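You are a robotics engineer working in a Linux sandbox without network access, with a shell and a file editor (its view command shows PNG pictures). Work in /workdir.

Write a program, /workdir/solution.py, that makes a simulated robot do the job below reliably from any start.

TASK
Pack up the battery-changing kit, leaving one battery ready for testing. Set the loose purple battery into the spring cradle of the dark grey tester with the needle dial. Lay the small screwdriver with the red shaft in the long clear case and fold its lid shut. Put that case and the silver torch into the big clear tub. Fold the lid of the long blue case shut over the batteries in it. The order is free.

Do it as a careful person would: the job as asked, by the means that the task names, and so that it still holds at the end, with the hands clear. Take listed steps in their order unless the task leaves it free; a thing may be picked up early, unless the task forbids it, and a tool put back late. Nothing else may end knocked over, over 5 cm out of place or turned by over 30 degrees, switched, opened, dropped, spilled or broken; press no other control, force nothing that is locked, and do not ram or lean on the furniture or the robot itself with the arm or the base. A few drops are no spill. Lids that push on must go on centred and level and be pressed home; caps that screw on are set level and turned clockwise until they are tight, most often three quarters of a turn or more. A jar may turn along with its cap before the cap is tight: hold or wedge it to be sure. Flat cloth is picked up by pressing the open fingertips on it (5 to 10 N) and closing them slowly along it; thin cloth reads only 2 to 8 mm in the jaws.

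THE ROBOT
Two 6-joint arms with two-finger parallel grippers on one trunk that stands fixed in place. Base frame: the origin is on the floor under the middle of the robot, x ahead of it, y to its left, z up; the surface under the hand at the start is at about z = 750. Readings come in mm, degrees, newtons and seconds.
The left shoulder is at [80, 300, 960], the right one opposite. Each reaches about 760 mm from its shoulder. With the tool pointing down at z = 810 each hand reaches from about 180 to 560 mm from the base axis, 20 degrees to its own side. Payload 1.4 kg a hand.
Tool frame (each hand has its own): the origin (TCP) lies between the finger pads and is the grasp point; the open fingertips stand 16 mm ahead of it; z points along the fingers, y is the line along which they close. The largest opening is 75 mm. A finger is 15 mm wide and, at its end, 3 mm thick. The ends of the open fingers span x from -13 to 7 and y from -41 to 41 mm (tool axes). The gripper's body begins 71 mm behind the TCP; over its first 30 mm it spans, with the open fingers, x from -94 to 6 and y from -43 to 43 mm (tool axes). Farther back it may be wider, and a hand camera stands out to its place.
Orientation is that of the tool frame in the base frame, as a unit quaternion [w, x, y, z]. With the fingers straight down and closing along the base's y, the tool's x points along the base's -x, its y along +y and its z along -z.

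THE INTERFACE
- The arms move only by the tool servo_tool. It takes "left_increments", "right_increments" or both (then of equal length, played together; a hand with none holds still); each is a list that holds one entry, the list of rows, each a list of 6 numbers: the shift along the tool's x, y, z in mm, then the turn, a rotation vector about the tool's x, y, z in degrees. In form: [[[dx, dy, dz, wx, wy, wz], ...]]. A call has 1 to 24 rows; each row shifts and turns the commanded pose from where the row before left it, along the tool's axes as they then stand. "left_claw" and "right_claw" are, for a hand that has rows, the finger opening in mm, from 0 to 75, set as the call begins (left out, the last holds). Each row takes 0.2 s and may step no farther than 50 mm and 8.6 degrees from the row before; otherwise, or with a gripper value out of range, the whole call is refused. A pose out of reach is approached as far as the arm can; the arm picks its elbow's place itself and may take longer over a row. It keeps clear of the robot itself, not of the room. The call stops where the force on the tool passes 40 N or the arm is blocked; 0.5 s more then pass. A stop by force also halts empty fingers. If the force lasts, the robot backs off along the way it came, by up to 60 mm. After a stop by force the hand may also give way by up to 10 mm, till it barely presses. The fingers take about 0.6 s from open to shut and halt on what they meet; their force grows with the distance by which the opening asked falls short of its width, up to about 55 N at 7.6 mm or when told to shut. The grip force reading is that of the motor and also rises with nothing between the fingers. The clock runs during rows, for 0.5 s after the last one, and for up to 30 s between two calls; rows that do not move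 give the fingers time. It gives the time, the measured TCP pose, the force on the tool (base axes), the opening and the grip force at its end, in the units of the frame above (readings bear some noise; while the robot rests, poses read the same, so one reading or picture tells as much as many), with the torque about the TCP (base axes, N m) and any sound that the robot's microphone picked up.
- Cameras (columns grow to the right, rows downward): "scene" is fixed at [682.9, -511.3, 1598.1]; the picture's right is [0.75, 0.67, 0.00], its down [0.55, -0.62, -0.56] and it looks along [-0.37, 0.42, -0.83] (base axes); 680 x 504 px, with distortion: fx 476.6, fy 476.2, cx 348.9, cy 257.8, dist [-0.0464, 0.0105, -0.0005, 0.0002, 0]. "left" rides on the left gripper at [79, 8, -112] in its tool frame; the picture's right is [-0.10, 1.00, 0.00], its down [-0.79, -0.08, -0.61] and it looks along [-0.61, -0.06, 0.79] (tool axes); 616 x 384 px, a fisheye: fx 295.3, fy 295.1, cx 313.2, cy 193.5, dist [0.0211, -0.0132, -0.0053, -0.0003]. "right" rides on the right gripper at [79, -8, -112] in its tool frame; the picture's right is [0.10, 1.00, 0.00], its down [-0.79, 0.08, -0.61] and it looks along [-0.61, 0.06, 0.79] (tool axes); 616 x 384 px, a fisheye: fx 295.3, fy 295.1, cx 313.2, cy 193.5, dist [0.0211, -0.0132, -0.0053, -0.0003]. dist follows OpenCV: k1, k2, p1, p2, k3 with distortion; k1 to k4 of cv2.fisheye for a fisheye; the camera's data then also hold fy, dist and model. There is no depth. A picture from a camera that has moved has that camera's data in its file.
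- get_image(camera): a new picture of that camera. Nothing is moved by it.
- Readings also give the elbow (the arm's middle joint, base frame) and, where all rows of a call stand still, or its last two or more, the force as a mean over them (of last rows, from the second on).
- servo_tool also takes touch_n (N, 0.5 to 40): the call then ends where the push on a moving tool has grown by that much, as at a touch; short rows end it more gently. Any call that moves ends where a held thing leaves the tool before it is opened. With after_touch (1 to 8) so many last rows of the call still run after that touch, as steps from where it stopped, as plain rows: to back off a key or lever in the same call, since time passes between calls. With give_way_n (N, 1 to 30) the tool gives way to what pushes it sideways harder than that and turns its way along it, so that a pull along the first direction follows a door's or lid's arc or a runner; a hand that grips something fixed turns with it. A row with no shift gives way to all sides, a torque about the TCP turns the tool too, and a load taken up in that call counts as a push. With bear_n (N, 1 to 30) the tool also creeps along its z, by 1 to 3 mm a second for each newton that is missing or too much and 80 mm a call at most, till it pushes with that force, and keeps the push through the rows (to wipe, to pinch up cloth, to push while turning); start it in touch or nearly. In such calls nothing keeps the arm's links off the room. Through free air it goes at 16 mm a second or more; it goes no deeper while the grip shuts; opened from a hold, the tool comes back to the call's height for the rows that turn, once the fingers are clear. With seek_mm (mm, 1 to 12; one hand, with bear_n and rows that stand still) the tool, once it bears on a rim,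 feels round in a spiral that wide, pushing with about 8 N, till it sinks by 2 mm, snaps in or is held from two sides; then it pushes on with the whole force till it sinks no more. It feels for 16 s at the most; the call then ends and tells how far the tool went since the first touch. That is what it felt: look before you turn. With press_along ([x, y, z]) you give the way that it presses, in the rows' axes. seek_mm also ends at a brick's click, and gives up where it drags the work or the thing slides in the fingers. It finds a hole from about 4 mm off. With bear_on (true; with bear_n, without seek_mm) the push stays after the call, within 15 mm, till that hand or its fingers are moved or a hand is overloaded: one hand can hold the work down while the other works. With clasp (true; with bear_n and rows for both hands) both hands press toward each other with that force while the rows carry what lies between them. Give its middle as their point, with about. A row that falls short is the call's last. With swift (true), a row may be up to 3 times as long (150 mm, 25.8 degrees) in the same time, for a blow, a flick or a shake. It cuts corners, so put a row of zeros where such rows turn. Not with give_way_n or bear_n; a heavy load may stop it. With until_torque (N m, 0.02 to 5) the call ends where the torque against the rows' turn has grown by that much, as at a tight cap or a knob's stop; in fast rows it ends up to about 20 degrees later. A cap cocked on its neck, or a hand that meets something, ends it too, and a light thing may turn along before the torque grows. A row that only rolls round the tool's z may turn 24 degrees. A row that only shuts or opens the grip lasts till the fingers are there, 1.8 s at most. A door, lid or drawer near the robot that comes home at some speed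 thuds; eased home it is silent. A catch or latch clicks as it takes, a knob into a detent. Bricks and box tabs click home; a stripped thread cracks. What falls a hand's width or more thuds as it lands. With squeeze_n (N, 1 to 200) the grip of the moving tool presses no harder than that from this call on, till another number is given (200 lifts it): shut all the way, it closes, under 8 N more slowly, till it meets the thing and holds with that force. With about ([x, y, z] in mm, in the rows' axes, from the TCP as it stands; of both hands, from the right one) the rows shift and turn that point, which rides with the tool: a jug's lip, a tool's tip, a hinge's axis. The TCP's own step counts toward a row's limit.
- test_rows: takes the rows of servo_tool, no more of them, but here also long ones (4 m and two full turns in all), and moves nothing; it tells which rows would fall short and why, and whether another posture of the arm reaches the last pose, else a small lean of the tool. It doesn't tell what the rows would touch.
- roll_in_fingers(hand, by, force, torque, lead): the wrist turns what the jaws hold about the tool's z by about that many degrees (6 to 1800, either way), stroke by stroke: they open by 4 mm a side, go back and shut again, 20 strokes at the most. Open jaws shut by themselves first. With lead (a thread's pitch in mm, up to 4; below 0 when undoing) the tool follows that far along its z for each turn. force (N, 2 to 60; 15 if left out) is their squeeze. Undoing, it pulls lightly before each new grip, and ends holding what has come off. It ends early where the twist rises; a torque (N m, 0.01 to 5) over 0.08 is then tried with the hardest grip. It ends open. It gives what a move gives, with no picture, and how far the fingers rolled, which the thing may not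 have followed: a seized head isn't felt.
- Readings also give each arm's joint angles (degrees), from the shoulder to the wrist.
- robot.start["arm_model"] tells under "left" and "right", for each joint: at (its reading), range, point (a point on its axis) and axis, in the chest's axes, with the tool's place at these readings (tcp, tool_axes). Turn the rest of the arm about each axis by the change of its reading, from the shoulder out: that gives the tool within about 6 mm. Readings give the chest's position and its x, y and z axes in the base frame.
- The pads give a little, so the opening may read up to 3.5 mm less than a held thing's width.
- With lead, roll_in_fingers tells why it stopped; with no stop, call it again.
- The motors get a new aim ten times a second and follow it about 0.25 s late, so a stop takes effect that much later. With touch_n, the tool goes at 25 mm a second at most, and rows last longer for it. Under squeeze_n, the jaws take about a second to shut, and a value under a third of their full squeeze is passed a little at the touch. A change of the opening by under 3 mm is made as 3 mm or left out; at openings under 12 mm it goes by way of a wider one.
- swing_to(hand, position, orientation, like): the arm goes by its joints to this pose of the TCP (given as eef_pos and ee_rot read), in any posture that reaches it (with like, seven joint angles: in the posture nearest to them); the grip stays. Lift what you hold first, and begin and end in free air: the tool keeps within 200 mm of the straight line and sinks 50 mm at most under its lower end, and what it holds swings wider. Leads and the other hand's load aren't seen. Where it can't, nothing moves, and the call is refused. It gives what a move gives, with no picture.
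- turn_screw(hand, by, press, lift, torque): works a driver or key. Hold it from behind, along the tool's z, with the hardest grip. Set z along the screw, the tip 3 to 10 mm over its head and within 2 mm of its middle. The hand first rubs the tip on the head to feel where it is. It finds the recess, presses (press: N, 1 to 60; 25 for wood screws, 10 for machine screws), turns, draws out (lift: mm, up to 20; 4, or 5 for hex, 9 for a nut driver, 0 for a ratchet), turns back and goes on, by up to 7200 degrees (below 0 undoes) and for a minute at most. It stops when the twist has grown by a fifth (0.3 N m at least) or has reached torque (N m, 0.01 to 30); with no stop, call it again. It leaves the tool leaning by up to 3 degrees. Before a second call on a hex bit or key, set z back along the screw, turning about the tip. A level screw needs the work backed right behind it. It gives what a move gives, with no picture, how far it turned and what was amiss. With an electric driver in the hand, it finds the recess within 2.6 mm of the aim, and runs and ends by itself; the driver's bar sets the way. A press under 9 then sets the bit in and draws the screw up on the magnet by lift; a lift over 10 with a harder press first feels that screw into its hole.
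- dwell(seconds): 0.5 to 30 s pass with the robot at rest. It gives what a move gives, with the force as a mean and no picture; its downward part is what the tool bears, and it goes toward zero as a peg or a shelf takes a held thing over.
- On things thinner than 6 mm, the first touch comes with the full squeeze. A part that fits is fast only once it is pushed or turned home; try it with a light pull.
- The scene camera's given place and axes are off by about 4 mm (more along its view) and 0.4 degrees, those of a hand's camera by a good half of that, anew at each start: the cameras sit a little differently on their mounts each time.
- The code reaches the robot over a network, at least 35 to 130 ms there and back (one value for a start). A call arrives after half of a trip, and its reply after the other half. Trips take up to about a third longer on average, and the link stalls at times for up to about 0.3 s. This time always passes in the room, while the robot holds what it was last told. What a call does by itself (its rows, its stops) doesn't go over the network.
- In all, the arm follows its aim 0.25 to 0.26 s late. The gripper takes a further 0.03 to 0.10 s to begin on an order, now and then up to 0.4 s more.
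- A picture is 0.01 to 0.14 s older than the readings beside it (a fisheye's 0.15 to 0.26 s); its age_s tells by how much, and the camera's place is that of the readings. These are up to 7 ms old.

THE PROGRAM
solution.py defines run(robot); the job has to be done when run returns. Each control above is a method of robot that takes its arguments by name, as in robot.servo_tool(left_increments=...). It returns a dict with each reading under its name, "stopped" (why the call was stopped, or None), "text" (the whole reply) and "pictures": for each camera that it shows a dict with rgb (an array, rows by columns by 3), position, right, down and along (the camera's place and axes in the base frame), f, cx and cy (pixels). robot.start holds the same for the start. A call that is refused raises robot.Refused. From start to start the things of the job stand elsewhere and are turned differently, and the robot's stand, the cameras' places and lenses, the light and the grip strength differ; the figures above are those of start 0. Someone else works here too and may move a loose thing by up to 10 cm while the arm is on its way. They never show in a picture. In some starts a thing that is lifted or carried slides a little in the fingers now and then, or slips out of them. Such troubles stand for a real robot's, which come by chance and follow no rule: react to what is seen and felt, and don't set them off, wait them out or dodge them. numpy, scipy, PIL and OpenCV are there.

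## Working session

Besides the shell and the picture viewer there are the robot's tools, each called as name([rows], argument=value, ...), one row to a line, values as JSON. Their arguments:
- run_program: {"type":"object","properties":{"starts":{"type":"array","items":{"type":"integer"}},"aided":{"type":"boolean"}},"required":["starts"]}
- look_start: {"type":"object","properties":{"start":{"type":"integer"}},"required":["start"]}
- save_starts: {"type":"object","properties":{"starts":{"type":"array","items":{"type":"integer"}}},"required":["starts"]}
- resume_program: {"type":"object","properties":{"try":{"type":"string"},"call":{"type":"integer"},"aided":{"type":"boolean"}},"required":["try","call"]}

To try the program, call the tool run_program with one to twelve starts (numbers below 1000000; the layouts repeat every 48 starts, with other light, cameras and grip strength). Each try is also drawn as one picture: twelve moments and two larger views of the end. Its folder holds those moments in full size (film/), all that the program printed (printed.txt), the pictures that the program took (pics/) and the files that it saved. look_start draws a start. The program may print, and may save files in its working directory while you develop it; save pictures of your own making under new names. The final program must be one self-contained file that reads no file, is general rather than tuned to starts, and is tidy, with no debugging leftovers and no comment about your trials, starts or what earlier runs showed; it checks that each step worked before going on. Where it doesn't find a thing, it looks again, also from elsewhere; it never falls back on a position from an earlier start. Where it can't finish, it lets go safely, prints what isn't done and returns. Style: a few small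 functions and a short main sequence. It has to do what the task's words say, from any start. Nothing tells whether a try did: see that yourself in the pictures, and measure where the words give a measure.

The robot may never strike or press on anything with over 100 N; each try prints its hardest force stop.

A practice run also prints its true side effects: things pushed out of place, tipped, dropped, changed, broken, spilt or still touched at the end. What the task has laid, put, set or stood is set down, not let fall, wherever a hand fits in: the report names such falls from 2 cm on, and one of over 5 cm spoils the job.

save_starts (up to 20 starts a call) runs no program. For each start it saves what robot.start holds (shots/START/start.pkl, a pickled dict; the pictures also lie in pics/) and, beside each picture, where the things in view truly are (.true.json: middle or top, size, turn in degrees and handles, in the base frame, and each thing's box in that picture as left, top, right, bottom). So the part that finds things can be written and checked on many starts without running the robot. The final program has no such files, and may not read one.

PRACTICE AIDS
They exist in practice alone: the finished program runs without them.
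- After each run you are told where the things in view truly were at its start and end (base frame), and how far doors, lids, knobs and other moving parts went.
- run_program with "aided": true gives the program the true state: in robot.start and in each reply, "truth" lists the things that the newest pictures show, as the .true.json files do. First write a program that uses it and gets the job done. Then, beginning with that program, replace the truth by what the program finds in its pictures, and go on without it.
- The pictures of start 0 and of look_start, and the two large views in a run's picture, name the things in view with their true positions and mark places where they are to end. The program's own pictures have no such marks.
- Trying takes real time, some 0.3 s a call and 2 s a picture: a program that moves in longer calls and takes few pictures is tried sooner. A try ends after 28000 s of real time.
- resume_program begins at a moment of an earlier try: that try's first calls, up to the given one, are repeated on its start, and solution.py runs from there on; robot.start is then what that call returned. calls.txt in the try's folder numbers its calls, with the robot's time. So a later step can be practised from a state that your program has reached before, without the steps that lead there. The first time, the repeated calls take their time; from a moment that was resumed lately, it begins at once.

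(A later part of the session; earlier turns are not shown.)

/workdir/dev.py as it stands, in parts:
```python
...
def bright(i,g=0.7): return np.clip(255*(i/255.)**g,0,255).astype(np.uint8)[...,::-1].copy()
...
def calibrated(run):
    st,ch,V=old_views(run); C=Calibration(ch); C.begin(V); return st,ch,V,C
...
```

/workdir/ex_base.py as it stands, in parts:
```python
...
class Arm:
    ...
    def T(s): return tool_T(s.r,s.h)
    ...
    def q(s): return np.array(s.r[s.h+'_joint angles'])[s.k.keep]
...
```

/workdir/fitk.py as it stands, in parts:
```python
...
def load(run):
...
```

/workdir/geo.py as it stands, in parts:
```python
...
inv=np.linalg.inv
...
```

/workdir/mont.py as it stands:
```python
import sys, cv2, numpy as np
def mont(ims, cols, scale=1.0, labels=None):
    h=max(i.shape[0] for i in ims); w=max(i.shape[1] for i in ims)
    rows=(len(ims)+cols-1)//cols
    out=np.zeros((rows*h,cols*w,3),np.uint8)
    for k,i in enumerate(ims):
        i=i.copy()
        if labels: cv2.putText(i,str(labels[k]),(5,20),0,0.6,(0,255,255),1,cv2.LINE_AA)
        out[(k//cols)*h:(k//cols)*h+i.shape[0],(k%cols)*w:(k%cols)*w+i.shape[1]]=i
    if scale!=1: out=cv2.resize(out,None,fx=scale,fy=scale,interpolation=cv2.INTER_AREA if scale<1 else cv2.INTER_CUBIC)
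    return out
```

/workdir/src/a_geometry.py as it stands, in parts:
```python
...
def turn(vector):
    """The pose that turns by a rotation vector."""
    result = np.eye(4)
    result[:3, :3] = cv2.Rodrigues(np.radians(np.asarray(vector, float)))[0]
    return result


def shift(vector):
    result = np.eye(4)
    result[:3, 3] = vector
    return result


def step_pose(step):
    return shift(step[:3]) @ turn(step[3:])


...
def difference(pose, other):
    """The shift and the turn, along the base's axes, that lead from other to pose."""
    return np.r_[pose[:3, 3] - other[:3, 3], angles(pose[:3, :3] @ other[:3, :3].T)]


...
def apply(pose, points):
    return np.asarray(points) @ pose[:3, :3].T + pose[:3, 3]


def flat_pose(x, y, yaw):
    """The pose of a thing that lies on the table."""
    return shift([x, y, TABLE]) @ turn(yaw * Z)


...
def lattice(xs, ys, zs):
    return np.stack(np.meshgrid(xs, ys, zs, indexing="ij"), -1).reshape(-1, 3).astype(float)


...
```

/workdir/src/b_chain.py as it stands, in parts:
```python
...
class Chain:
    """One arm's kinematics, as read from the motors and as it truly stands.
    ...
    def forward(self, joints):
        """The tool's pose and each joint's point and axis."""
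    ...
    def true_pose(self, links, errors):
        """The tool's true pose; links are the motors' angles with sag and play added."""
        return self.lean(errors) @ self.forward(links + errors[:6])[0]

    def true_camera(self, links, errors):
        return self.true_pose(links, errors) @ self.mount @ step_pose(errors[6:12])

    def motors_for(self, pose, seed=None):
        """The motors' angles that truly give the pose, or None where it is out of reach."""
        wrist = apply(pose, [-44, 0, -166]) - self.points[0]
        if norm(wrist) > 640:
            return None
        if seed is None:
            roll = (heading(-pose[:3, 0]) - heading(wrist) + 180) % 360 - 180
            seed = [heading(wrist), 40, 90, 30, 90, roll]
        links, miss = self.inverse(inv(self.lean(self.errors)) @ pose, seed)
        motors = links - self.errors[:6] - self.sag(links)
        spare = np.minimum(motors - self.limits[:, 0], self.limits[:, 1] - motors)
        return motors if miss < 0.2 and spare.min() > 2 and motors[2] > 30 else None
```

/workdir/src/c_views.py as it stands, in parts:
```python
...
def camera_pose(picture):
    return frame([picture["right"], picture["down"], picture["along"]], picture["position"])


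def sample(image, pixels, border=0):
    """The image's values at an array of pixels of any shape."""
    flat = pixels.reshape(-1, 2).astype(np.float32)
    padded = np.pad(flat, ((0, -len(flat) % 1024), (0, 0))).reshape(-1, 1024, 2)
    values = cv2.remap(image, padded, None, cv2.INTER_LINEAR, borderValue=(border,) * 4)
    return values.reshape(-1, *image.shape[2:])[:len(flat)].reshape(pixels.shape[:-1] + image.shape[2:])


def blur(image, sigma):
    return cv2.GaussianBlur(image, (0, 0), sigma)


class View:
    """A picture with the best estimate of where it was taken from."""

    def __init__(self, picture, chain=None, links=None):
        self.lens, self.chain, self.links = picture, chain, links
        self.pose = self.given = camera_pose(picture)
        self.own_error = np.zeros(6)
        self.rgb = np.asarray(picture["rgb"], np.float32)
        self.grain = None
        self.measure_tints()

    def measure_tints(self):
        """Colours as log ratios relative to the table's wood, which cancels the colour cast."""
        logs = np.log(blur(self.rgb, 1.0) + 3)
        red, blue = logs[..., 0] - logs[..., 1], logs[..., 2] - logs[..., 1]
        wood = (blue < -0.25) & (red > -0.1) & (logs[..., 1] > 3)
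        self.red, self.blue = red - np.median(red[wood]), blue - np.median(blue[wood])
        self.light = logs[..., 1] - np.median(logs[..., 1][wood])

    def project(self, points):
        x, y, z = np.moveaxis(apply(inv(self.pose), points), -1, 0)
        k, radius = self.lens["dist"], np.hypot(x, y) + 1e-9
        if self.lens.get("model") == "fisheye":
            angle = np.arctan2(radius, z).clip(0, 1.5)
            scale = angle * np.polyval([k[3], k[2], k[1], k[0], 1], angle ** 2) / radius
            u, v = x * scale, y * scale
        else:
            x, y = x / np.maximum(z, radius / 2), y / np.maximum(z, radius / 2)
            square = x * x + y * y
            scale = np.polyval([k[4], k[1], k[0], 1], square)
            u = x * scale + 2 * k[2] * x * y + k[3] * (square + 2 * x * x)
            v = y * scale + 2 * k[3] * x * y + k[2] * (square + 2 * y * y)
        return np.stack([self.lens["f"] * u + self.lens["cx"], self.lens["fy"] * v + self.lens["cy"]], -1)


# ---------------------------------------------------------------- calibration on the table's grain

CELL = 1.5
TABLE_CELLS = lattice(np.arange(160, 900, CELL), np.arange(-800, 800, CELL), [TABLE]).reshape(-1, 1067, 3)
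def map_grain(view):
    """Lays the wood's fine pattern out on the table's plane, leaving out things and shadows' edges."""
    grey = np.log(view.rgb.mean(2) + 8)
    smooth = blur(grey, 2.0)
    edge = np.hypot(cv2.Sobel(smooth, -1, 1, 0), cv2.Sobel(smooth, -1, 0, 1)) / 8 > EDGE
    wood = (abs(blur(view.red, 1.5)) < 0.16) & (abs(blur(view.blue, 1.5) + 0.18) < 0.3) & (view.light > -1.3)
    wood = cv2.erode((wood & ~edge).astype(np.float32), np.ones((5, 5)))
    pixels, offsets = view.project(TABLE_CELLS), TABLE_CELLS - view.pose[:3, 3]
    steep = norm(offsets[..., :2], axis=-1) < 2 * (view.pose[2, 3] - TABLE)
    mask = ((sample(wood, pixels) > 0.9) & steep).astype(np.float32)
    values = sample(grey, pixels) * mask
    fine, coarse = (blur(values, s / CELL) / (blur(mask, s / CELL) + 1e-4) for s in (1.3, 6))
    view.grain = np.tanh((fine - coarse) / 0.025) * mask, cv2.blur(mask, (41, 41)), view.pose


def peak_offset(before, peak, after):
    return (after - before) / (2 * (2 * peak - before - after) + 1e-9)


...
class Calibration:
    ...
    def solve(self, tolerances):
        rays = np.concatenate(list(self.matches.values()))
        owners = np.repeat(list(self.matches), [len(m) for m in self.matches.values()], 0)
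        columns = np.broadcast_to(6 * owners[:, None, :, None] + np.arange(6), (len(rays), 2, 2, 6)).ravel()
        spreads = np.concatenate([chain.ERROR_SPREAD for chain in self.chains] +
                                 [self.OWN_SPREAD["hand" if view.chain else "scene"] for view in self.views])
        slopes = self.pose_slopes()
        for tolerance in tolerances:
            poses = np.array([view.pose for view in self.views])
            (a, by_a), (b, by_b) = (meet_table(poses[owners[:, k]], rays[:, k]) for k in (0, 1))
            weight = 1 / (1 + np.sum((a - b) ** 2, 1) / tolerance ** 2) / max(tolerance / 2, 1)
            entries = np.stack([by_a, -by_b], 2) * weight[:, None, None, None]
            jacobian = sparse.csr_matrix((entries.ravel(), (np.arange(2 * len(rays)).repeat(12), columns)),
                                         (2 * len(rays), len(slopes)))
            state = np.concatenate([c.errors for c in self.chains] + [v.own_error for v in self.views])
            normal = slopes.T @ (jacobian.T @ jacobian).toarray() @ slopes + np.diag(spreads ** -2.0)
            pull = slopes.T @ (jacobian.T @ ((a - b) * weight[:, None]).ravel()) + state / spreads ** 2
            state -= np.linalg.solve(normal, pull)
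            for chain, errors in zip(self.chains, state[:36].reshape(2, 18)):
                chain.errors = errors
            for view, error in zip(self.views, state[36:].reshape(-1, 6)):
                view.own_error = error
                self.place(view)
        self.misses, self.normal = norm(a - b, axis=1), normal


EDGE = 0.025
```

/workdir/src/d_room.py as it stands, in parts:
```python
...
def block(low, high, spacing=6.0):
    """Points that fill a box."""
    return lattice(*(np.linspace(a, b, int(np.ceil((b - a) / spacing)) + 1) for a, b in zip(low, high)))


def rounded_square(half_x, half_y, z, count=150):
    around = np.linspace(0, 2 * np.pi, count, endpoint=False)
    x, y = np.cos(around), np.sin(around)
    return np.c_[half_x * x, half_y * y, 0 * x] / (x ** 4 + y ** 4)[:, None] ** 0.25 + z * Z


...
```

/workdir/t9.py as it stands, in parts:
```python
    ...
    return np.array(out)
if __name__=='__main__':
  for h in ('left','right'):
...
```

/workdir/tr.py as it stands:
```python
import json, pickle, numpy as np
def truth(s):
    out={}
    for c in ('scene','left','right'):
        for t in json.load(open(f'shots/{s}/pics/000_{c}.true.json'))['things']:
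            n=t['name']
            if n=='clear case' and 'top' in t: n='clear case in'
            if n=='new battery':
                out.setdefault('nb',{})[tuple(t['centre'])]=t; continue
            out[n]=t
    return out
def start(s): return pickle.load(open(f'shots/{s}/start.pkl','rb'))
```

```bash
cd /workdir; cat > t17.py <<'E'
from dev import *
for run in ('runs/005_start12','runs/005_start7','runs/005_start0'):
    st,ch,V,C=calibrated(run)
    cnt=np.zeros(len(V))
    for (i,j),m in C.matches.items(): cnt[i]+=len(m);cnt[j]+=len(m)
    for i,v in enumerate(V):
        if i and (v.q[2]<48 or cnt[i]<60): print(run[-7:],i,v.q,v.own_error,cnt[i])
E
python t17.py; python - <<'E'
import sys; sys.path.insert(0,'/workdir')
from dev import *
st,sc,log=pickle.load(open('/workdir/runs/006_start15/log.pkl','rb'))
k=Chain(st,'left')
for i in (10,11,12):
    h,r,p,c=log[i]; q=np.array(r['left_joint angles'])[k.used]; T=k.forward(q)[0]; print(q,T[:3,3],r['left_eef_pos'],difference(T,camera_pose(p)@inv(k.mount)),r['left_elbow'],k.forward(q)[1][2],r['left_moment'])
E
```

```text
start12 32 [ 13.44  53.6   33.82  79.61 101.15  -7.11] [-0.03 -0.15  0.02 -0.04 -0.   -0.1 ] 695.0
start12 33 [ 25.04  53.62  41.37  80.97  93.13 -16.46] [-0.25  0.38 -0.66 -0.   -0.02  0.07] 680.0
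start12 34 [ 47.2   49.45  47.09  69.46 111.75 -36.71] [ 0.55 -0.19 -0.17  0.15 -0.08  0.11] 306.0
start12 35 [ 3.   64.75 22.38 77.77 67.33 54.9 ] [-2.54  0.21 -1.   -0.05  0.19 -0.03] 840.0
start12 36 [-1.7  53.78 45.91 55.67 86.29 48.35] [0. 0. 0. 0. 0. 0.] 0.0
start12 52 [ 30.48  58.14  30.77  62.88 100.3   74.5 ] [ 0.09  0.03  0.21  0.07 -0.05  0.08] 547.0
start12 53 [  0.67  60.26  26.62  84.26 113.31   5.43] [-0.12  0.    0.3   0.02  0.01 -0.01] 687.0
_start7 32 [ 13.62  51.46  37.81  77.06 101.03  -6.98] [-0.41  0.38 -0.67  0.02  0.09  0.08] 747.0
_start7 33 [ 24.83  53.59  41.81  81.25  93.1  -16.32] [ 0.22  0.69 -0.08  0.02  0.11  0.06] 1043.0
_start7 34 [ 47.14  49.    47.64  69.26 111.66 -36.6 ] [ 0.47 -0.01 -0.11  0.06 -0.01  0.07] 491.0
_start7 35 [ 2.82 62.69 26.57 75.27 67.07 54.53] [-3.59  0.32 -1.73 -0.08  0.2  -0.07] 1380.0
_start7 36 [-1.57 53.19 45.82 54.99 86.18 48.3 ] [ 3.75 -0.62  5.59  0.02 -1.61 -0.09] 1024.0
_start7 52 [ 30.65  58.39  30.55  62.27 100.59  74.56] [-0.7  -0.39 -0.81 -0.02 -0.11  0.06] 723.0
_start7 53 [  0.7   59.86  30.37  76.58 113.48   5.21] [-3.17 -0.67 -2.56  0.05 -0.28  0.03] 870.0
_start0 18 [ 5.42 47.72 42.1  76.02 97.95  3.95] [-0.33 -0.13 -0.56  0.04  0.05 -0.  ] 2163.0
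_start0 54 [18.92 47.94 47.2  82.51 92.08 65.48] [-0.9  -0.18 -0.66  0.18 -0.17  0.17] 1409.0
_start0 55 [-25.81  56.19  36.27  70.14  69.83  -6.39] [-0.99  0.05 -0.23  0.04  0.04 -0.04] 396.0
[ 22.3  52.1  74.5  30.2  99.6 110.4] [583.66  71.15 805.28] [583.4, 71.2, 804.9] [-1.12 -0.22  0.01 -0.06 -0.05  0.03] [271.0, 212.9, 1122.0] [ 271.23  213.19 1122.14] [0.01, -0.02, 0.06]
[ 0.2 69.4 20.4 70.  90.   0.3] [613.58 297.75 873.02] [613.8, 297.7, 873.6] [-0.21  0.23 -0.72 -0.01 -0.   -0.02] [327.0, 298.9, 1053.0] [ 327.12  298.9  1052.85] [0.0, -0.06, 0.09]
[  8.2  60.7  38.5  71.1  90.8 -71.4] [589.12 268.1  870.61] [589.1, 268.6, 870.6] [ 0.07 -0.68 -0.29  0.03  0.01 -0.07] [307.8, 264.0, 1089.3] [ 307.67  264.14 1089.16] [-0.04, -0.03, 0.05]
```

```bash
cd /workdir
sed -i 's/motors\[2\] > 30/motors[2] > 42/' src/b_chain.py
python - <<'E'
p='/workdir/src/c_views.py'; s=open(p).read()
a=s.index("class View:"); b=s.index("    def project(self")
s=s[:a]+'''class View:
    """A picture with the best estimate of where it was taken from."""

    def __init__(self, picture, chain=None, links=None, gap=75):
        self.lens, self.chain, self.links = picture, chain, links
        self.pose = self.given = camera_pose(picture)
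        self.own_error = np.zeros(6)
        self.grain = None
        self.measure_colours(np.asarray(picture["rgb"], np.float32))
        self.clear = self.past_hand(gap) if chain else np.ones_like(self.red)

    def measure_colours(self, rgb):
        """Takes colours relative to the table's wood, which cancels the colour cast.

        red, blue and light are log ratios; shadows do not show in the first two.
        """
        smooth = blur(rgb, 1.0) + 3
        logs = np.log(smooth)
        red, blue = logs[..., 0] - logs[..., 1], logs[..., 2] - logs[..., 1]
        wood = (blue < -0.22) & (red > -0.1) & (logs[..., 1] > 3)
        self.red, self.blue = red - np.median(red[wood]), blue - np.median(blue[wood])
        self.light = logs[..., 1] - np.median(logs[..., 1][wood])
        self.rgb = rgb
        self.relative = (rgb + 3) / np.exp(np.median(logs[..., 1][wood]) + np.array(
            [np.median(red[wood]), 0, np.median(blue[wood])], np.float32))

    def past_hand(self, gap):
        """Marks the pixels that are hidden neither by the hand nor by the lens's rim."""
        rows, cols = np.indices(self.red.shape)
        clear = (np.hypot(cols - self.lens["cx"], rows - self.lens["cy"]) < 300).astype(np.float32)
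        sections = [lattice([back, front], [gap / 2, gap / 2 + thick], [z]) for z, back, front, thick in FINGER]
        pieces = [np.vstack(pair) * [1, side, 1] for pair in zip(sections, sections[1:]) for side in (-1, 1)]
        for piece in pieces + [lattice([-92, 8], np.linspace(-55, 55, 9), [-58, -85])]:
            pixels = self.project(apply(self.pose @ inv(self.chain.mount), piece))
            cv2.fillConvexPoly(clear, cv2.convexHull(np.int32(pixels + 0.5)), 0)
        return cv2.erode(clear, np.ones((5, 5)))

'''+s[b:]
s=s.replace("/ 8 > EDGE","/ 8 > 0.025").replace("\n\nEDGE = 0.025\n","")
s=s.replace("wood = cv2.erode((wood & ~edge).astype(np.float32), np.ones((5, 5)))","wood = cv2.erode((wood & ~edge) * view.clear, np.ones((5, 5)))")
s=s.replace("        self.misses, self.normal = norm(a - b, axis=1), normal\n","")
open(p,'w').write(s.rstrip()+"\n")
p='/workdir/src/b_chain.py'; s=open(p).read()
s=s.replace("return self.true_pose(links, errors) @ self.mount @ step_pose(errors[6:12])","return self.true_pose(links, errors) @ step_pose(errors[6:12]) @ self.mount")
open(p,'w').write(s)
E
cat > src/e_things.py <<'E'
# ---------------------------------------------------------------- what the things look like

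class Paint(NamedTuple):
    """A colour: its ranges of red, blue and light, and the mix of channels in which its rim shows."""
    low: tuple
    high: tuple
    contrast: tuple


CLEAR = Paint((-0.13, 0.12, -0.6), (0.0, 0.4, 0.7), (-3, -1, 4))
BLUISH = Paint((-0.35, 0.15, -0.7), (-0.08, 0.55, 0.5), (-3, 0, 3))
TEAL = Paint((-0.7, 0.25, -0.8), (-0.22, 0.7, 0.3), (-2, 0, 2))
SILVER = Paint((-0.2, 0.24, -0.8), (-0.04, 0.48, 2), (-2, 0, 2))
PURPLE = Paint((0.02, 0.45, -1.3), (0.5, 1.2, 0.4), (0, -1.5, 1.5))
WHITE = Paint((-0.25, 0.2, -0.2), (0.05, 0.5, 2), (0.3, 0.4, 0.3))
RED = Paint((0.25, -0.15, -1.6), (2, 0.5, 0.2), (2, -2, 0))
SLATE = Paint((-0.7, 0.3, -2.2), (-0.1, 1.0, -0.35), (-1, -0.5, 0.5))
YELLOW = Paint((-0.1, -2, -0.8), (0.5, -0.3, 1), (1, 0.5, -1.5))


def rod(*rings):
    """The rings of a round part along x, each given by its x, radius and height."""
    around = np.linspace(0, 2 * np.pi, 24, endpoint=False)
    return np.vstack([np.c_[x + 0 * around, r * np.cos(around), z + r * np.sin(around)] for x, r, z in rings])


def plate(xs, ys, z, corner=0.0):
    """The rim of a level rectangle with round corners."""
    around = np.radians(np.arange(7.5, 360, 15))
    x, y = np.cos(around), np.sin(around)
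    return np.c_[np.where(x > 0, xs[1] - corner, xs[0] + corner) + corner * x,
                 np.where(y > 0, ys[1] - corner, ys[0] + corner) + corner * y, z + 0 * x]


class Kind(NamedTuple):
    """A kind of thing: convex parts with their paints, and points that fill it.

    Its frame stands on the table under its middle, with x along its length.
    """
    parts: list
    bulk: np.ndarray


def hinge(width, height, angle):
    """The pose of a case's lid, turned open about the upper edge of its +y side."""
    return shift([0, width / 2, height]) @ turn(-angle * X) @ shift([0, -width / 2, -height])


def case_kind(paint, length, width, height, angle):
    xs, ys = np.array([-length, length]) / 2, np.array([-width, width]) / 2
    inset, lid = np.array([3, -3]), hinge(width, height, angle)
    tray = np.vstack([plate(xs + inset, ys + inset, 0, 4), plate(xs, ys, height, 6)])
    cover = apply(lid, np.vstack([plate(xs, ys, height, 6), plate(xs + inset / 2, ys + inset / 2, height + 7, 5)]))
    edge = apply(lid, lattice(xs + 2 * inset, [ys[0], ys[0] + 3], [height, height + 7]))
    parts = [(tray, paint), (cover, paint), (edge, paint)] if angle else [(np.vstack([tray, cover]), paint)]
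    return Kind(parts, np.vstack([block((xs[0], ys[0], 0), (xs[1], ys[1], height)),
                                  apply(lid, block((xs[0], ys[0], height), (xs[1], ys[1], height + 8)))]))


BATTERY = Kind([(rod((-25, 7, 7), (9.5, 7, 7)), PURPLE), (rod((9.5, 7, 7), (24.5, 7, 7)), SILVER)],
               block((-25, -7, 0), (25, 7, 14)))
TESTER = Kind([(np.vstack([plate((-43, 37), (-14, 86), z, 2) for z in (0, 22)]), SLATE),
               (plate((-34, 28), (40, 78), 22.7), WHITE), (plate((-9, 3), (18, 30), 26.5, 6), YELLOW)],
              np.vstack([block((-43, -14, 0), (37, 86, 23)), [[-3, 24, 27]]]))
SCREWDRIVER = Kind([(rod((-64, 6, 6.5), (12, 6, 6.5)), CLEAR), (rod((13, 2.5, 6.5), (56, 2.3, 6.5)), RED)],
                   block((-70, -7, 0), (70, 7, 14)))
TORCH = Kind([(rod((-82, 13.5, 14), (26, 14.5, 19.5)), SILVER),
              (rod((26, 14.5, 19.5), (46, 21.5, 20.5), (83, 21, 22)), SILVER)],
             np.vstack([block((-84, -15, 0), (26, 15, 35)), block((26, -22, 0), (84, 22, 44))]))
TUB = Kind([(rounded_square(129, 132, 113, 48), BLUISH), (rounded_square(70, 73, 6, 48), BLUISH)],
           np.vstack([rounded_square(103 + z / 6.5, 107 + z / 6.5, z) for z in range(8, 117, 6)] +
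                     [rounded_square(128 + out, 132 + out, z) for out in (0, 6) for z in (104, 110, 116)]))
CLEAR_SIZE, BLUE_SIZE = (212, 68, 19), (200, 74, 20)
CLEAR_OPEN, CLEAR_SHUT = (case_kind(CLEAR, *CLEAR_SIZE, angle) for angle in (95, 0))
BLUE_OPEN, BLUE_SHUT = (case_kind(TEAL, *BLUE_SIZE, angle) for angle in (90, 0))
E
cat > src/f_finding.py <<'E'
# ---------------------------------------------------------------- finding things

WORK_AREA = (170, -720), (820, 620)
FLAT = np.eye(6)[[0, 1, 5]]


class Sighting(NamedTuple):
    """A fitted pose, the share of the visible outline that agrees with it, and how much was visible."""
    pose: np.ndarray
    agreement: float
    visible: float


def outline(view, pose, corners, count=64):
    """Points, in the thing's frame, that go round a convex part as the view sees it."""
    rays = apply(pose, corners) - view.pose[:3, 3]
    along = rays.mean(0) / norm(rays.mean(0))
    across = np.linalg.svd(along[None])[2][1:]
    flat = 1000 * rays @ across.T / (rays @ along)[:, None]
    order = cv2.convexHull(np.float32(flat), returnPoints=False).ravel()
    order = np.append(order, order[0])
    length = np.r_[0, np.cumsum(norm(np.diff(flat[order], axis=0), axis=1))]
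    stations = np.linspace(0, length[-1], count, endpoint=False)
    return np.transpose([np.interp(stations, length, column) for column in corners[order].T])


def edge_offsets(view, pose, part, freedoms, reach):
    """For the visible points of a part's outline: how far out the picture's edge lies (pixels, nan
    where there is none), and how the point moves outward with each freedom of the pose."""
    points = outline(view, pose, part[0])
    pixels, *moved = view.project(np.array([apply(pose @ step_pose(step), points) for step in [np.zeros(6), *freedoms]]))
    normals = (np.roll(pixels, 1, 0) - np.roll(pixels, -1, 0))[:, ::-1] * [1, -1]
    normals *= np.sign(np.sum(normals * (pixels - pixels.mean(0)))) / (norm(normals, axis=1, keepdims=True) + 1e-9)
    steps = np.arange(-reach - 1.5, reach + 1.6, 0.5)
    lines = pixels[:, None] + steps[:, None] * normals[:, None]
    beside = normals[:, None, ::-1] * [1, -1]
    values = np.mean([sample(view.relative, lines + side * beside) for side in (-1, 0, 1)], 0) @ part[1].contrast
    falls = sum(values[:, i:i - 6] - values[:, 6 - i:len(steps) - i] for i in (0, 1, 2)) / 2.5
    clear = sample(view.clear, lines) > 0.9
    falls *= clear[:, :-6] & clear[:, 6:]
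    best = 1 + np.argmax((np.minimum(falls, 0.3 + falls / 4) * (1 - (steps[3:-3] / reach) ** 2 / 2))[:, 1:-1], 1)
    before, peak, after = (falls[np.arange(len(best)), best + i] for i in (-1, 0, 1))
    offsets = np.where(peak > 0.12, steps[best + 3] + np.clip(peak_offset(before, peak, after), -1, 1) / 2, np.nan)
    seen = clear[:, abs(steps) < 2.6].all(1)
    return offsets[seen], np.sum((np.array(moved) - pixels) * normals, 2).T[seen]


def fit_outline(kind, pose, views, freedoms=FLAT, reaches=(8, 5, 3, 3)):
    """Moves the pose till the parts' outlines lie on the pictures' edges."""
    for reach in reaches:
        found = [edge_offsets(view, pose, part, freedoms, reach) for view in views for part in kind.parts]
        offsets, slopes = (np.concatenate(column) for column in zip(*found))
        good, change = np.isfinite(offsets), np.zeros(len(freedoms))
        for tolerance in np.geomspace(reach, reach / 4, 5):
            weighted = slopes[good].T / (1 + ((offsets[good] - slopes[good] @ change) / tolerance) ** 2) ** 2
            change = np.linalg.solve(weighted @ slopes[good] + 0.1 * np.eye(len(change)), weighted @ offsets[good])
        pose = pose @ step_pose(change @ freedoms)
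    agreeing = np.sum(abs(offsets - slopes @ change) < 1.5)
    return Sighting(pose, agreeing / max(len(offsets), 1), len(offsets) / 64 / len(kind.parts))


def paint_map(views, paint, cells):
    """For each point, the share of the views in which it shows the paint."""
    hits, looks = 0, 0.3
    for view in views:
        tints = np.dstack([view.red, view.blue, view.light])
        painted = cv2.inRange(tints, paint.low, paint.high) / np.float32(255)
        both = sample(np.dstack([painted * view.clear, view.clear]), view.project(cells))
        hits, looks = hits + both[..., 0], looks + both[..., 1]
    return hits / looks


def stencil(corners, yaw, cell):
    """A filter that answers to a part's footprint with nothing of its paint round it."""
    half = int(norm(corners[:, :2], axis=1).max() / cell) + 6
    footprint = apply(turn(yaw * Z), corners)[:, 1::-1] / cell + half
    inside = cv2.fillConvexPoly(np.zeros((2 * half + 1,) * 2, np.float32),
                                cv2.convexHull(np.int32(footprint * 16)), 1, shift=4)
    ring = cv2.dilate(inside, np.ones((9, 9))) - cv2.dilate(inside, np.ones((3, 3)))
    return inside / inside.sum() - ring / ring.sum()


def likely_poses(kind, views, area, base, count=4, cell=3.0):
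    """The poses at which the parts' paints stand out best."""
    xs, ys = (np.arange(low, high, cell) for low, high in zip(*area))
    yaws = np.arange(0, 360, 6)
    scores = np.zeros((len(yaws), len(xs), len(ys)), np.float32)
    for corners, paint in kind.parts:
        shown = paint_map(views, paint, lattice(xs, ys, [base + corners[:, 2].mean()]).reshape(len(xs), -1, 3))
        scores += [cv2.filter2D(shown, -1, stencil(corners, yaw, cell)) for yaw in yaws]
    for _ in range(count):
        k, i, j = np.unravel_index(scores.argmax(), scores.shape)
        if scores[k, i, j] > 0.15 * len(kind.parts):
            yield shift([xs[i], ys[j], base]) @ turn(yaws[k] * Z)
        scores[np.arange(k - 4, k + 5) % len(yaws), max(i - 3, 0):i + 4, max(j - 3, 0):j + 4] = 0


def search(kind, views, area=WORK_AREA, base=TABLE):
    """The best sighting of a kind of thing that lies within the area."""
    best = Sighting(np.eye(4), 0, 0)
    for pose in likely_poses(kind, views, area, base):
        nearest = sorted(views, key=lambda view: (sample(view.clear, view.project(pose[None, :3, 3]))[0] < 1,
                                                  norm(view.pose[:3, 3] - pose[:3, 3])))
        best = max(best, fit_outline(kind, pose, nearest[:4]), key=lambda sighting: sighting.agreement)
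    return best
E
cat >> dev.py <<'E'
def loadviews(run,f):
    st=pickle.load(open(run+'/log.pkl','rb')); ch={h:Chain(st[0],h) for h in ('left','right')}; L=pickle.load(open(f,'rb')); V=[]
    for (l,p),h in zip(L,[None]+[e[0] for e in st[2]]): V.append(View(l,ch.get(h))); V[-1].pose=p
    return V
KINDS={'doubtful battery':BATTERY,'tester cradle':TESTER,'small screwdriver':SCREWDRIVER,'torch':TORCH,'clear plastic tub':TUB,'clear case':CLEAR_OPEN,'blue case':BLUE_OPEN}
def truepose(t): return flat_pose(*t.get('centre',t.get('top'))[:2],t['yaw'])
def drawn(v,kind,pose,size=200,k=3,im=None):
    c=v.project(apply(pose,kind.bulk.mean(0))); P=np.vstack([v.project(apply(pose,outline(v,pose,p[0],96))) for p in kind.parts])
    lo,hi=P.min(0),P.max(0); c=(lo+hi)/2; k=size/(max(hi-lo)+16)
    M=np.array([[k,0,size/2-k*c[0]],[0,k,size/2-k*c[1]]]); im=cv2.warpAffine(bright(v.rgb*(0.6+0.4*v.clear[...,None])),M,(size,size),flags=cv2.INTER_CUBIC)
    for p in P@M[:,:2].T+M[:,2]: cv2.circle(im,tuple(np.int32(p*16)),12,(0,255,0),-1,cv2.LINE_AA,4)
    return im
E
cat > t18.py <<'E'
from dev import *
ims=[]
for s in (0,7,12):
    V=loadviews(f'runs/005_start{s}',f'p005_{s}.pkl'); T=truth(s); W=[V[i] for i in (0,2,9,14,20,25,28,38,41,44,47,50)]
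    for n,K in KINDS.items():
        t=time.time(); r=search(K,W); d=difference(r.pose,truepose(T[n])); print(s,n,d[[0,1,5]],'%.2f %.1f  %.1fs'%(r.agreement,r.visible,time.time()-t))
        v=max(V[1:],key=lambda v:sample(v.clear,v.project(apply(r.pose,K.bulk))).mean()*300-norm(v.pose[:3,3]-r.pose[:3,3]))
        if s!=7: ims.append(drawn(v,K,r.pose,380))
cv2.imwrite('v/a1.png',mont(ims,4))
E
python t18.py
```

```text
0 doubtful battery [-5.66  3.38  0.44] 0.85 4.0  0.5s
0 tester cradle [-4.56  3.58 -0.13] 0.88 3.7  0.8s
0 small screwdriver [-3.56  3.27  0.43] 0.95 3.1  0.6s
0 torch [-4.35  6.03  0.18] 0.60 3.9  0.6s
0 clear plastic tub [  -6.86    1.65 -179.09] 0.54 2.4  0.6s
0 clear case [-5.31  3.07  0.86] 0.81 2.6  1.1s
0 blue case [-3.72  3.34  0.4 ] 0.84 2.6  1.0s
7 doubtful battery [-3.24 -2.12  0.15] 0.81 4.0  0.5s
7 tester cradle [-1.16 -2.2  -0.15] 0.82 3.9  0.9s
7 small screwdriver [-3.51 -2.76  1.16] 0.90 3.3  0.6s
7 torch [-6.14 -3.69 -0.5 ] 0.55 2.4  0.6s
7 clear plastic tub [-343.58 -553.92   -4.39] 0.28 1.0  0.6s
7 clear case [-3.99 -2.11  0.5 ] 0.82 1.6  1.1s
7 blue case [-3.8  -3.18  0.07] 0.78 3.2  1.1s
12 doubtful battery [ 3.43  2.23 -0.35] 0.83 4.0  0.5s
12 tester cradle [5.61 1.79 0.08] 0.88 3.8  0.9s
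12 small screwdriver [ 2.87  2.91 -0.  ] 0.93 4.0  0.6s
12 torch [6.57 0.94 2.43] 0.57 3.3  0.6s
12 clear plastic tub [-306.63  607.3   175.87] 0.18 2.7  0.6s
12 clear case [ 3.28  1.73 -0.17] 0.78 3.1  1.1s
12 blue case [4.34 1.43 0.11] 0.74 3.3  1.1s
```

View /workdir/v/a1.png

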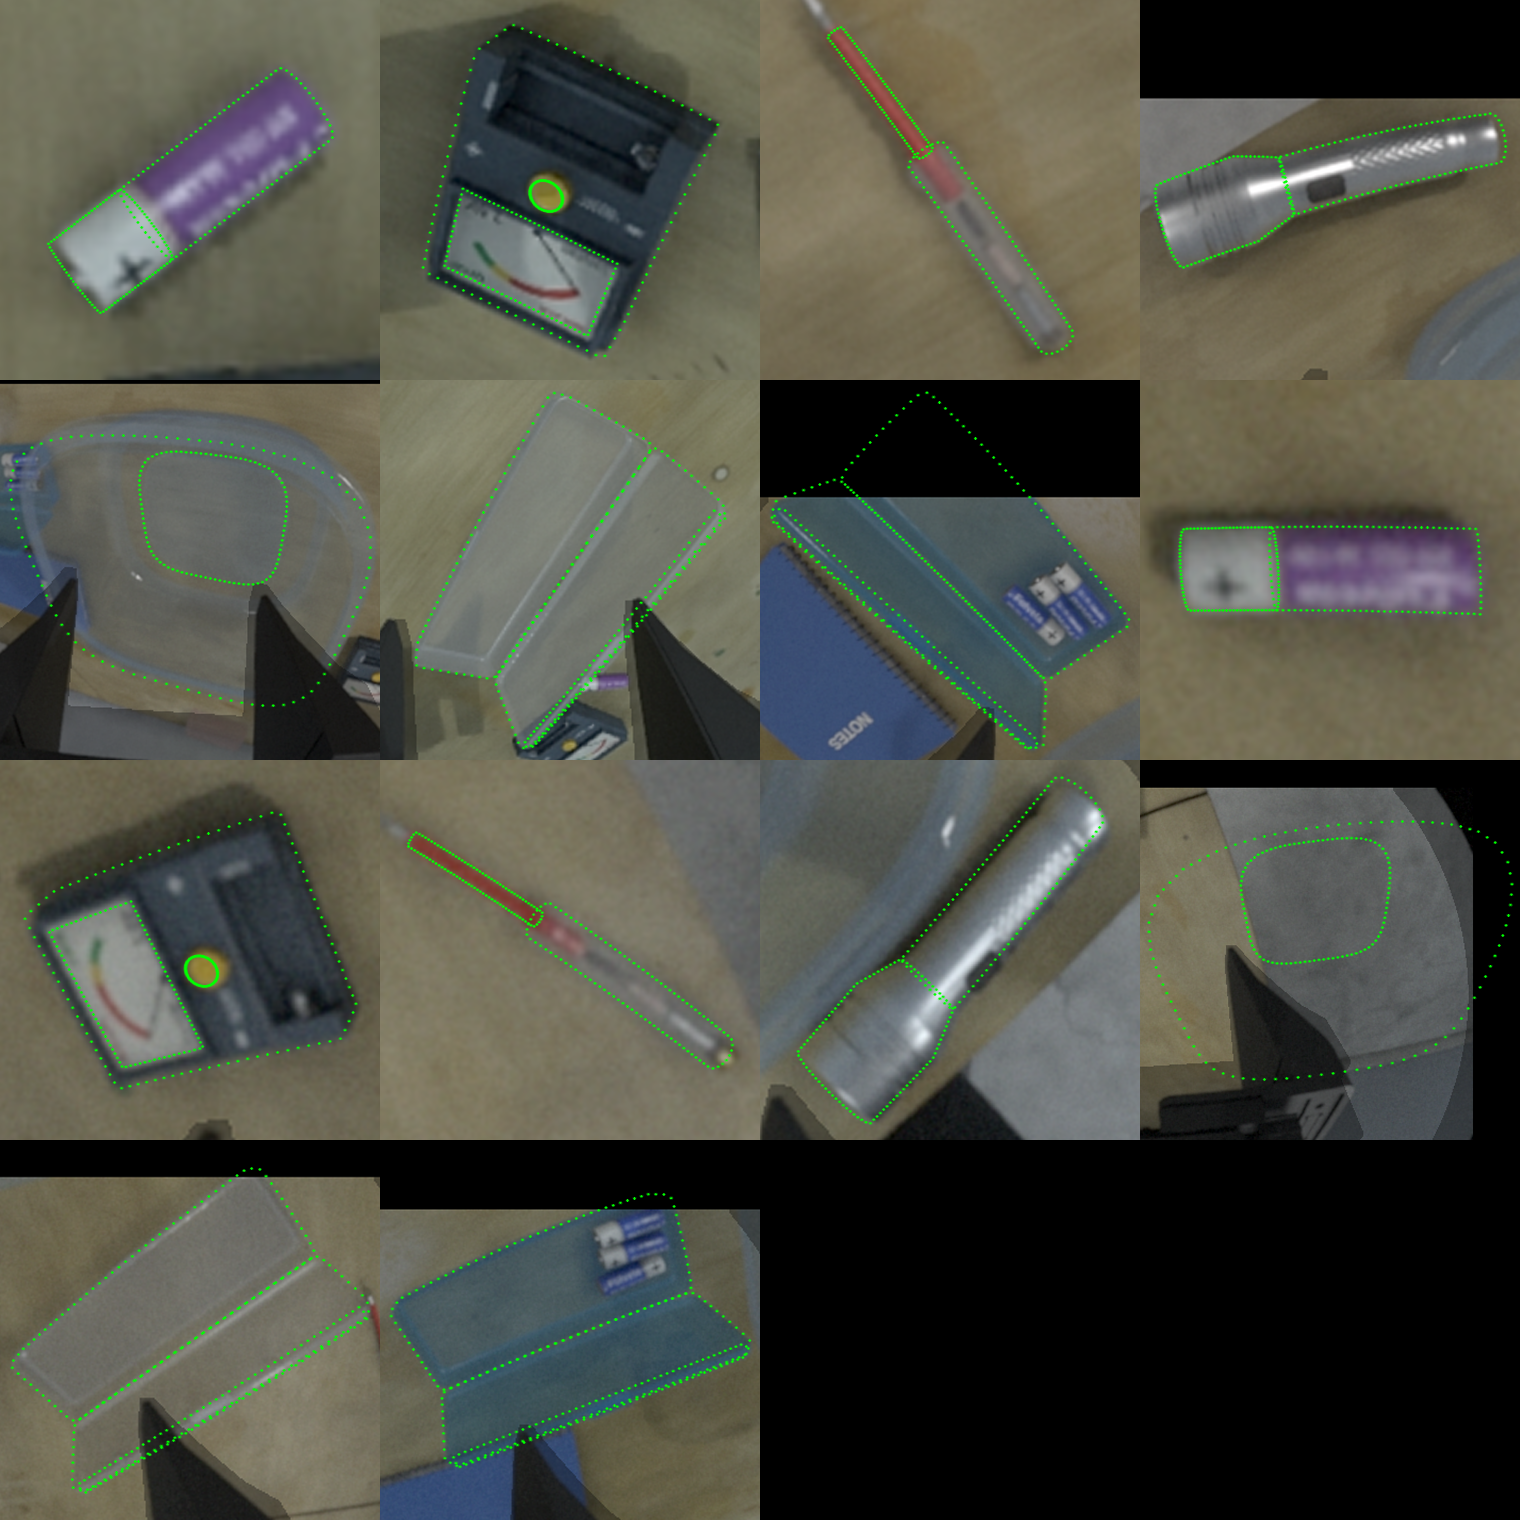

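```bash
cd /workdir; cat > shapefit.py <<'E'
from dev import *
def edgepts(v,pose,part,reach=3):
    P=outline(v,pose,part[0]); px=v.project(apply(pose,P))
    n=(np.roll(px,1,0)-np.roll(px,-1,0))[:,::-1]*[1,-1]; n*=np.sign(np.sum(n*(px-px.mean(0))))/(norm(n,axis=1,keepdims=True)+1e-9)
    st=np.arange(-2.5,2.6,.5); seen=(sample(v.clear,px[:,None]+st[:,None]*n[:,None])>0.9).all(1)
    o,_=edge_offsets(v,pose,part,FLAT,reach); e=px[seen]+o[:,None]*n[seen]
    return e[np.isfinite(o)]
def dist(v,pose,c,e):
    poly=np.float32(v.project(apply(pose,outline(v,pose,c,160))))
    return np.array([cv2.pointPolygonTest(poly,(float(a),float(b)),True) for a,b in e])
def shapefit(make,p0,groups,rounds=3,prior=5):
    p=np.array(p0,float); n=len(p); poses=[g[0] for g in groups]
    for it in range(rounds):
        K=make(p); E=[[(v,i,edgepts(v,P,part,4 if it==0 else 3)) for v in g[1] for i,part in enumerate(K)] for P,g in zip(poses,groups)]
        def f(x):
            K=make(x[:n]); return np.concatenate([dist(v,P@step_pose(x[n+3*j:n+3*j+3]@FLAT),K[i][0],e) for j,P in enumerate(poses) for v,i,e in E[j] if len(e)]+[(x[:n]-p0)/prior])
        x=np.r_[p,np.zeros(3*len(poses))]
        for _ in range(3):
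            r=f(x); J=np.array([(f(x+0.15*d)-r)/0.15 for d in np.eye(len(x))]).T; w=1/(1+(r/0.7)**2); x=x-np.linalg.solve((J.T*w)@J+1e-3*np.eye(len(x)),(J.T*w)@r)
        p=x[:n]; poses=[P@step_pose(x[n+3*j:n+3*j+3]@FLAT) for j,P in enumerate(poses)]
    print('shape',p,'median miss %.2f'%np.median(abs(f(np.r_[p,np.zeros(3*len(poses))]))))
    return p,poses
def near_views(V,K,P,n=8):
    return sorted(V[1:],key=lambda v:-sample(v.clear,v.project(apply(P,K.bulk))).mean()*400+norm(v.pose[:3,3]-P[:3,3]))[:n]
def singles(K,groups,poses):
    D=[];A=[]
    for (_,W),P in zip(groups,poses):
        for v in W: r=fit_outline(K,P@step_pose([1.5,-1.5,0,0,0,1]),[v]); D.append(difference(inv(P)@r.pose,np.eye(4))[[0,1,5]]); A.append(r.agreement)
    print('  single views: rms',np.sqrt(np.mean(np.square(D),0)),'max',np.abs(D).max(0),'agree',np.percentile(A,[0,25,50]))
if __name__=='__main__':
    D={s:loadviews(f'runs/005_start{s}',f'p005_{s}.pkl') for s in (0,7,12)}; OFF={0:[-5,3.3,0],7:[-3.4,-2.4,0],12:[3.6,2,0]}
    def groups(n):
        G=[]
        for s,V in D.items():
            P=shift(OFF[s])@truepose(truth(s)[n]); W=near_views(V,KINDS[n],P); G.append((fit_outline(KINDS[n],P,W,reaches=(4,3)).pose,W))
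        return G
    M={'doubtful battery':(lambda p:[(rod((-25,p[0],7),(p[1],p[0],7)),PURPLE),(rod((p[2],p[3],7),(p[4],p[3],7)),SILVER)],[7,9.5,9.5,7,24.5]),
     'tester cradle':(lambda p:[(np.vstack([plate(p[0:2],p[2:4],z,2) for z in (0,p[4])]),SLATE),(plate(p[5:7],p[7:9],22.7),WHITE),(np.vstack([plate((-3-p[9],-3+p[9]),(24-p[9],24+p[9]),z,p[9]) for z in (23,27)]),YELLOW)],[-43,37,-14,86,22,-34,28,40,78,6.5]),
     'torch':(lambda p:[(rod((p[0],p[1],14),(26,p[2],19.5)),SILVER),(rod((26,p[2],19.5),(p[3],p[4],20.5),(83,p[5],22)),SILVER)],[-82,13.5,14.5,46,21.5,21]),
     'clear plastic tub':(lambda p:[(np.vstack([rounded_square(p[0],p[1],p[2],48),rounded_square(p[0],p[1],p[2]-8,48),rounded_square(p[3],p[4],8,48)]),BLUISH),(rounded_square(p[5],p[6],6,48),BLUISH)],[129,132,114,105,109,70,73])}
    for mode in ('lin','log'):
        if mode=='log':
            for V in D.values():
                for v in V: v.relative=np.log(v.relative+0.1)
        print(mode)
        for n,(make,p0) in M.items():
            KINDS[n]=KINDS[n]._replace(parts=make(np.array(p0,float))); G=groups(n); p,poses=shapefit(make,p0,G); singles(Kind(make(p),None),G,poses)
        for n in ('clear case','blue case','small screwdriver'): G=groups(n); print(n); singles(KINDS[n],G,[g[0] for g in G])
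E
time python shapefit.py
```

```text
lin
shape [ 6.91  9.54  9.1   7.06 22.18] median miss 0.27
  single views: rms [0.45 0.22 0.49] max [1.23 0.43 1.42] agree [0.76 0.85 0.91]
shape [-41.89  36.62 -13.04  89.3   22.42 -34.62  29.26  43.05  81.75   6.56] median miss 0.27
  single views: rms [0.33 0.21 0.28] max [0.65 0.66 0.71] agree [0.89 0.92 0.96]
shape [-80.2   12.25  14.44  43.71  20.49  21.22] median miss 1.01
  single views: rms [2.41 2.29 2.09] max [8.84 5.31 5.88] agree [0.47 0.57 0.63]
shape [129.37 132.4  111.28 108.06 111.3   69.63  71.96] median miss 0.95
  single views: rms [1.44 1.1  0.88] max [2.54 2.63 2.21] agree [0.64 0.76 0.81]
clear case
  single views: rms [0.24 0.32 0.15] max [0.65 0.81 0.31] agree [0.68 0.71 0.75]
blue case
  single views: rms [0.65 0.68 0.33] max [1.57 1.6  1.06] agree [0.64 0.71 0.73]
small screwdriver
  single views: rms [0.91 0.33 0.4 ] max [2.77 0.59 0.96] agree [0.77 0.92 0.97]
log
shape [ 7.39  5.16  9.24  7.71 22.35] median miss 0.35
  single views: rms [3.01 0.18 0.37] max [8.85 0.52 0.8 ] agree [0.71 0.8  0.84]
shape [-41.91  36.5  -13.55  88.19  21.95 -35.04  29.35  41.24  81.19   7.7 ] median miss 0.27
  single views: rms [0.2  0.36 0.27] max [0.45 1.33 0.52] agree [0.87 0.95 0.97]
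shape [-79.63  14.21  15.12  43.04  21.22  21.87] median miss 0.56
  single views: rms [3.12 1.16 0.79] max [10.98  3.56  2.49] agree [0.36 0.6  0.65]
shape [129.71 132.79 110.89 108.23 111.7   69.68  72.14] median miss 0.97
  single views: rms [1.44 1.06 0.85] max [2.67 2.59 1.88] agree [0.64 0.7  0.77]
clear case
  single views: rms [0.42 0.37 0.13] max [1.11 1.07 0.29] agree [0.54 0.71 0.75]
blue case
  single views: rms [0.62 0.67 0.22] max [1.46 1.76 0.48] agree [0.56 0.68 0.72]
small screwdriver
  single views: rms [1.14 0.28 0.35] max [3.95 0.58 0.86] agree [0.8  0.9  0.94]
real	0m22.428s
user	0m23.088s
sys	0m1.350s
```

```bash
cd /workdir; python - <<'E'
p='/workdir/src/e_things.py'; s=open(p).read()
s=s.replace("SILVER = Paint((-0.2, 0.24, -0.8), (-0.04, 0.48, 2), (-2, 0, 2))","SILVER = Paint((-0.2, 0.24, -0.8), (-0.04, 0.48, 2), (-6, 0, 6))\nPALE = SILVER._replace(contrast=(-1.5, 0, 1.5))")
s=s.replace("(rod((9.5, 7, 7), (24.5, 7, 7)), SILVER)]","(rod((9.3, 7, 7), (22.3, 7, 7)), PALE)]")
a=s.index("TESTER = "); b=s.index("SCREWDRIVER = ")
s=s[:a]+'''TESTER = Kind([(np.vstack([plate((-42.2, 36.4), (-13, 89.3), z, 2) for z in (0, 22.4)]), SLATE),
               (plate((-34.8, 29), (43, 81.7), 22.7), WHITE),
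               (np.vstack([plate((-9.6, 3.6), (17.4, 30.6), z, 6.6) for z in (23, 27)]), YELLOW)],
              np.vstack([block((-43, -14, 0), (37, 90, 23)), [[-3, 24, 27]]]))
'''+s[b:]
s=s.replace("TORCH = Kind([(rod((-82, 13.5, 14), (26, 14.5, 19.5)), SILVER),\n              (rod((26, 14.5, 19.5), (46, 21.5, 20.5), (83, 21, 22)), SILVER)],","TORCH = Kind([(rod((-81, 14, 14), (26, 15, 19.5)), SILVER),\n              (rod((26, 15, 19.5), (44, 21, 20.5), (83, 21.7, 22)), SILVER)],")
s=s.replace("TUB = Kind([(rounded_square(129, 132, 113, 48), BLUISH), (rounded_square(70, 73, 6, 48), BLUISH)],","TUB = Kind([(np.vstack([rounded_square(129.4, 132.4, z, 48) for z in (103, 111)] + [rounded_square(108, 111.3, 8, 48)]), BLUISH),\n            (rounded_square(69.6, 72, 6, 48), BLUISH)],")
open(p,'w').write(s)
p='/workdir/src/f_finding.py'; s=open(p).read()
s=s.replace("for side in (-1, 0, 1)], 0) @ part[1].contrast\n","for side in (-1, 0, 1)], 0) @ part[1].contrast\n    values = np.minimum(values, 1.3)\n")
s=s.replace("""    half = int(norm(corners[:, :2], axis=1).max() / cell) + 6
""","""    gap = 1 + int(np.ptp(corners[:, 2]) / 6 / cell)
    half = int(norm(corners[:, :2], axis=1).max() / cell) + 2 * gap + 4
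""").replace("cv2.dilate(inside, np.ones((9, 9))) - cv2.dilate(inside, np.ones((3, 3)))","cv2.dilate(inside, np.ones((4 * gap + 5,) * 2)) - cv2.dilate(inside, np.ones((2 * gap + 1,) * 2))")
open(p,'w').write(s)
E
cat > t18.py <<'E'
from shapefit import *
for s in (0,7,12):
    V=loadviews(f'runs/005_start{s}',f'p005_{s}.pkl'); T=truth(s); W=[V[i] for i in (0,2,9,14,20,25,28,38,41,44,47,50)]
    for n,K in KINDS.items():
        t=time.time(); r=search(K,W); d=difference(r.pose,truepose(T[n])); print(s,n,d[[0,1,5]],'%.2f %.1f  %.1fs'%(r.agreement,r.visible,time.time()-t))
        if n=='torch': singles(K,[(0,near_views(V,K,r.pose))],[r.pose])
E
python t18.py
```

```text
0 doubtful battery [-5.85  3.26  0.39] 0.89 4.0  0.5s
0 tester cradle [-5.95  3.95 -0.  ] 0.99 3.7  1.0s
0 small screwdriver [-3.6   3.37  0.56] 0.89 3.1  0.7s
0 torch [-4.64  4.76 -0.2 ] 0.60 3.9  0.7s
  single views: rms [3.43 2.82 1.15] max [8.29 5.91 2.91] agree [0.4  0.53 0.57]
0 clear plastic tub [-312.67  748.27  -88.74] 0.15 2.3  0.7s
0 clear case [-5.16  3.13  0.64] 0.63 2.6  1.1s
0 blue case [-3.27  3.71  0.24] 0.68 2.6  1.1s
7 doubtful battery [-3.52 -2.01  0.12] 0.82 4.0  0.6s
7 tester cradle [-3.74 -2.02 -0.21] 0.92 3.9  1.0s
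7 small screwdriver [-3.49 -3.12  1.25] 0.85 3.3  0.7s
7 torch [  -6.14    9.31 -176.64] 0.29 2.4  0.7s
  single views: rms [7.83 2.98 4.32] max [14.14  5.67  7.43] agree [0.33 0.36 0.39]
7 clear plastic tub [-343.43 -553.48   -4.43] 0.34 1.0  0.7s
7 clear case [-4.   -1.97  0.31] 0.73 1.5  1.1s
7 blue case [-3.15 -3.06  0.07] 0.66 3.2  1.1s
12 doubtful battery [ 5.08  1.25 -0.32] 0.85 4.0  0.6s
12 tester cradle [ 3.85  2.19 -0.28] 0.93 3.8  1.0s
12 small screwdriver [ 2.87  2.95 -0.02] 0.92 4.0  0.7s
12 torch [ 3.12  1.86 -0.43] 0.43 3.3  0.7s
  single views: rms [2.8  2.27 1.58] max [5.3  3.97 1.99] agree [0.52 0.71 0.73]
12 clear plastic tub [-307.83  605.69    3.45] 0.18 2.7  0.7s
12 clear case [ 3.39  2.11 -0.16] 0.50 3.1  1.1s
12 blue case [ 4.71  1.67 -0.02] 0.58 3.3  1.1s
```

```bash
cd /workdir; sed -i '/values = np.minimum(values, 1.3)/d' src/f_finding.py; cat > t19.py <<'E'
from shapefit import *
ims=[]
g=lambda a:cv2.cvtColor(np.clip(a*255,0,255).astype(np.uint8),cv2.COLOR_GRAY2BGR)
for s in (0,7,12):
    V=loadviews(f'runs/005_start{s}',f'p005_{s}.pkl'); T=truth(s); W=[V[i] for i in (0,2,9,14,20,25,28,38,41,44,47,50)]
    xs,ys=(np.arange(a,b,3.) for a,b in zip(*WORK_AREA))
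    ims.append(g(paint_map(W,BLUISH,lattice(xs,ys,[824]).reshape(len(xs),-1,3))))
    P=truepose(T['torch']); v=near_views(V,TORCH,P)[0]; c=v.project(apply(P,[0,0,20])).astype(int); cr=lambda a:cv2.getRectSubPix(a,(220,215),tuple(map(float,c)))
    ims.append(np.hstack([cr(bright(v.rgb)),cr(g(blur(v.relative@np.float32([-2,0,2]),0.7)/2+0.2))])); ims.append(np.hstack([cr(g((v.blue-v.red)+0.2)),cr(g(v.light/2+0.5))]))
cv2.imwrite('v/a1.png',mont(ims,3,1.2))
E
python t19.py
```

```text
(no output)
```

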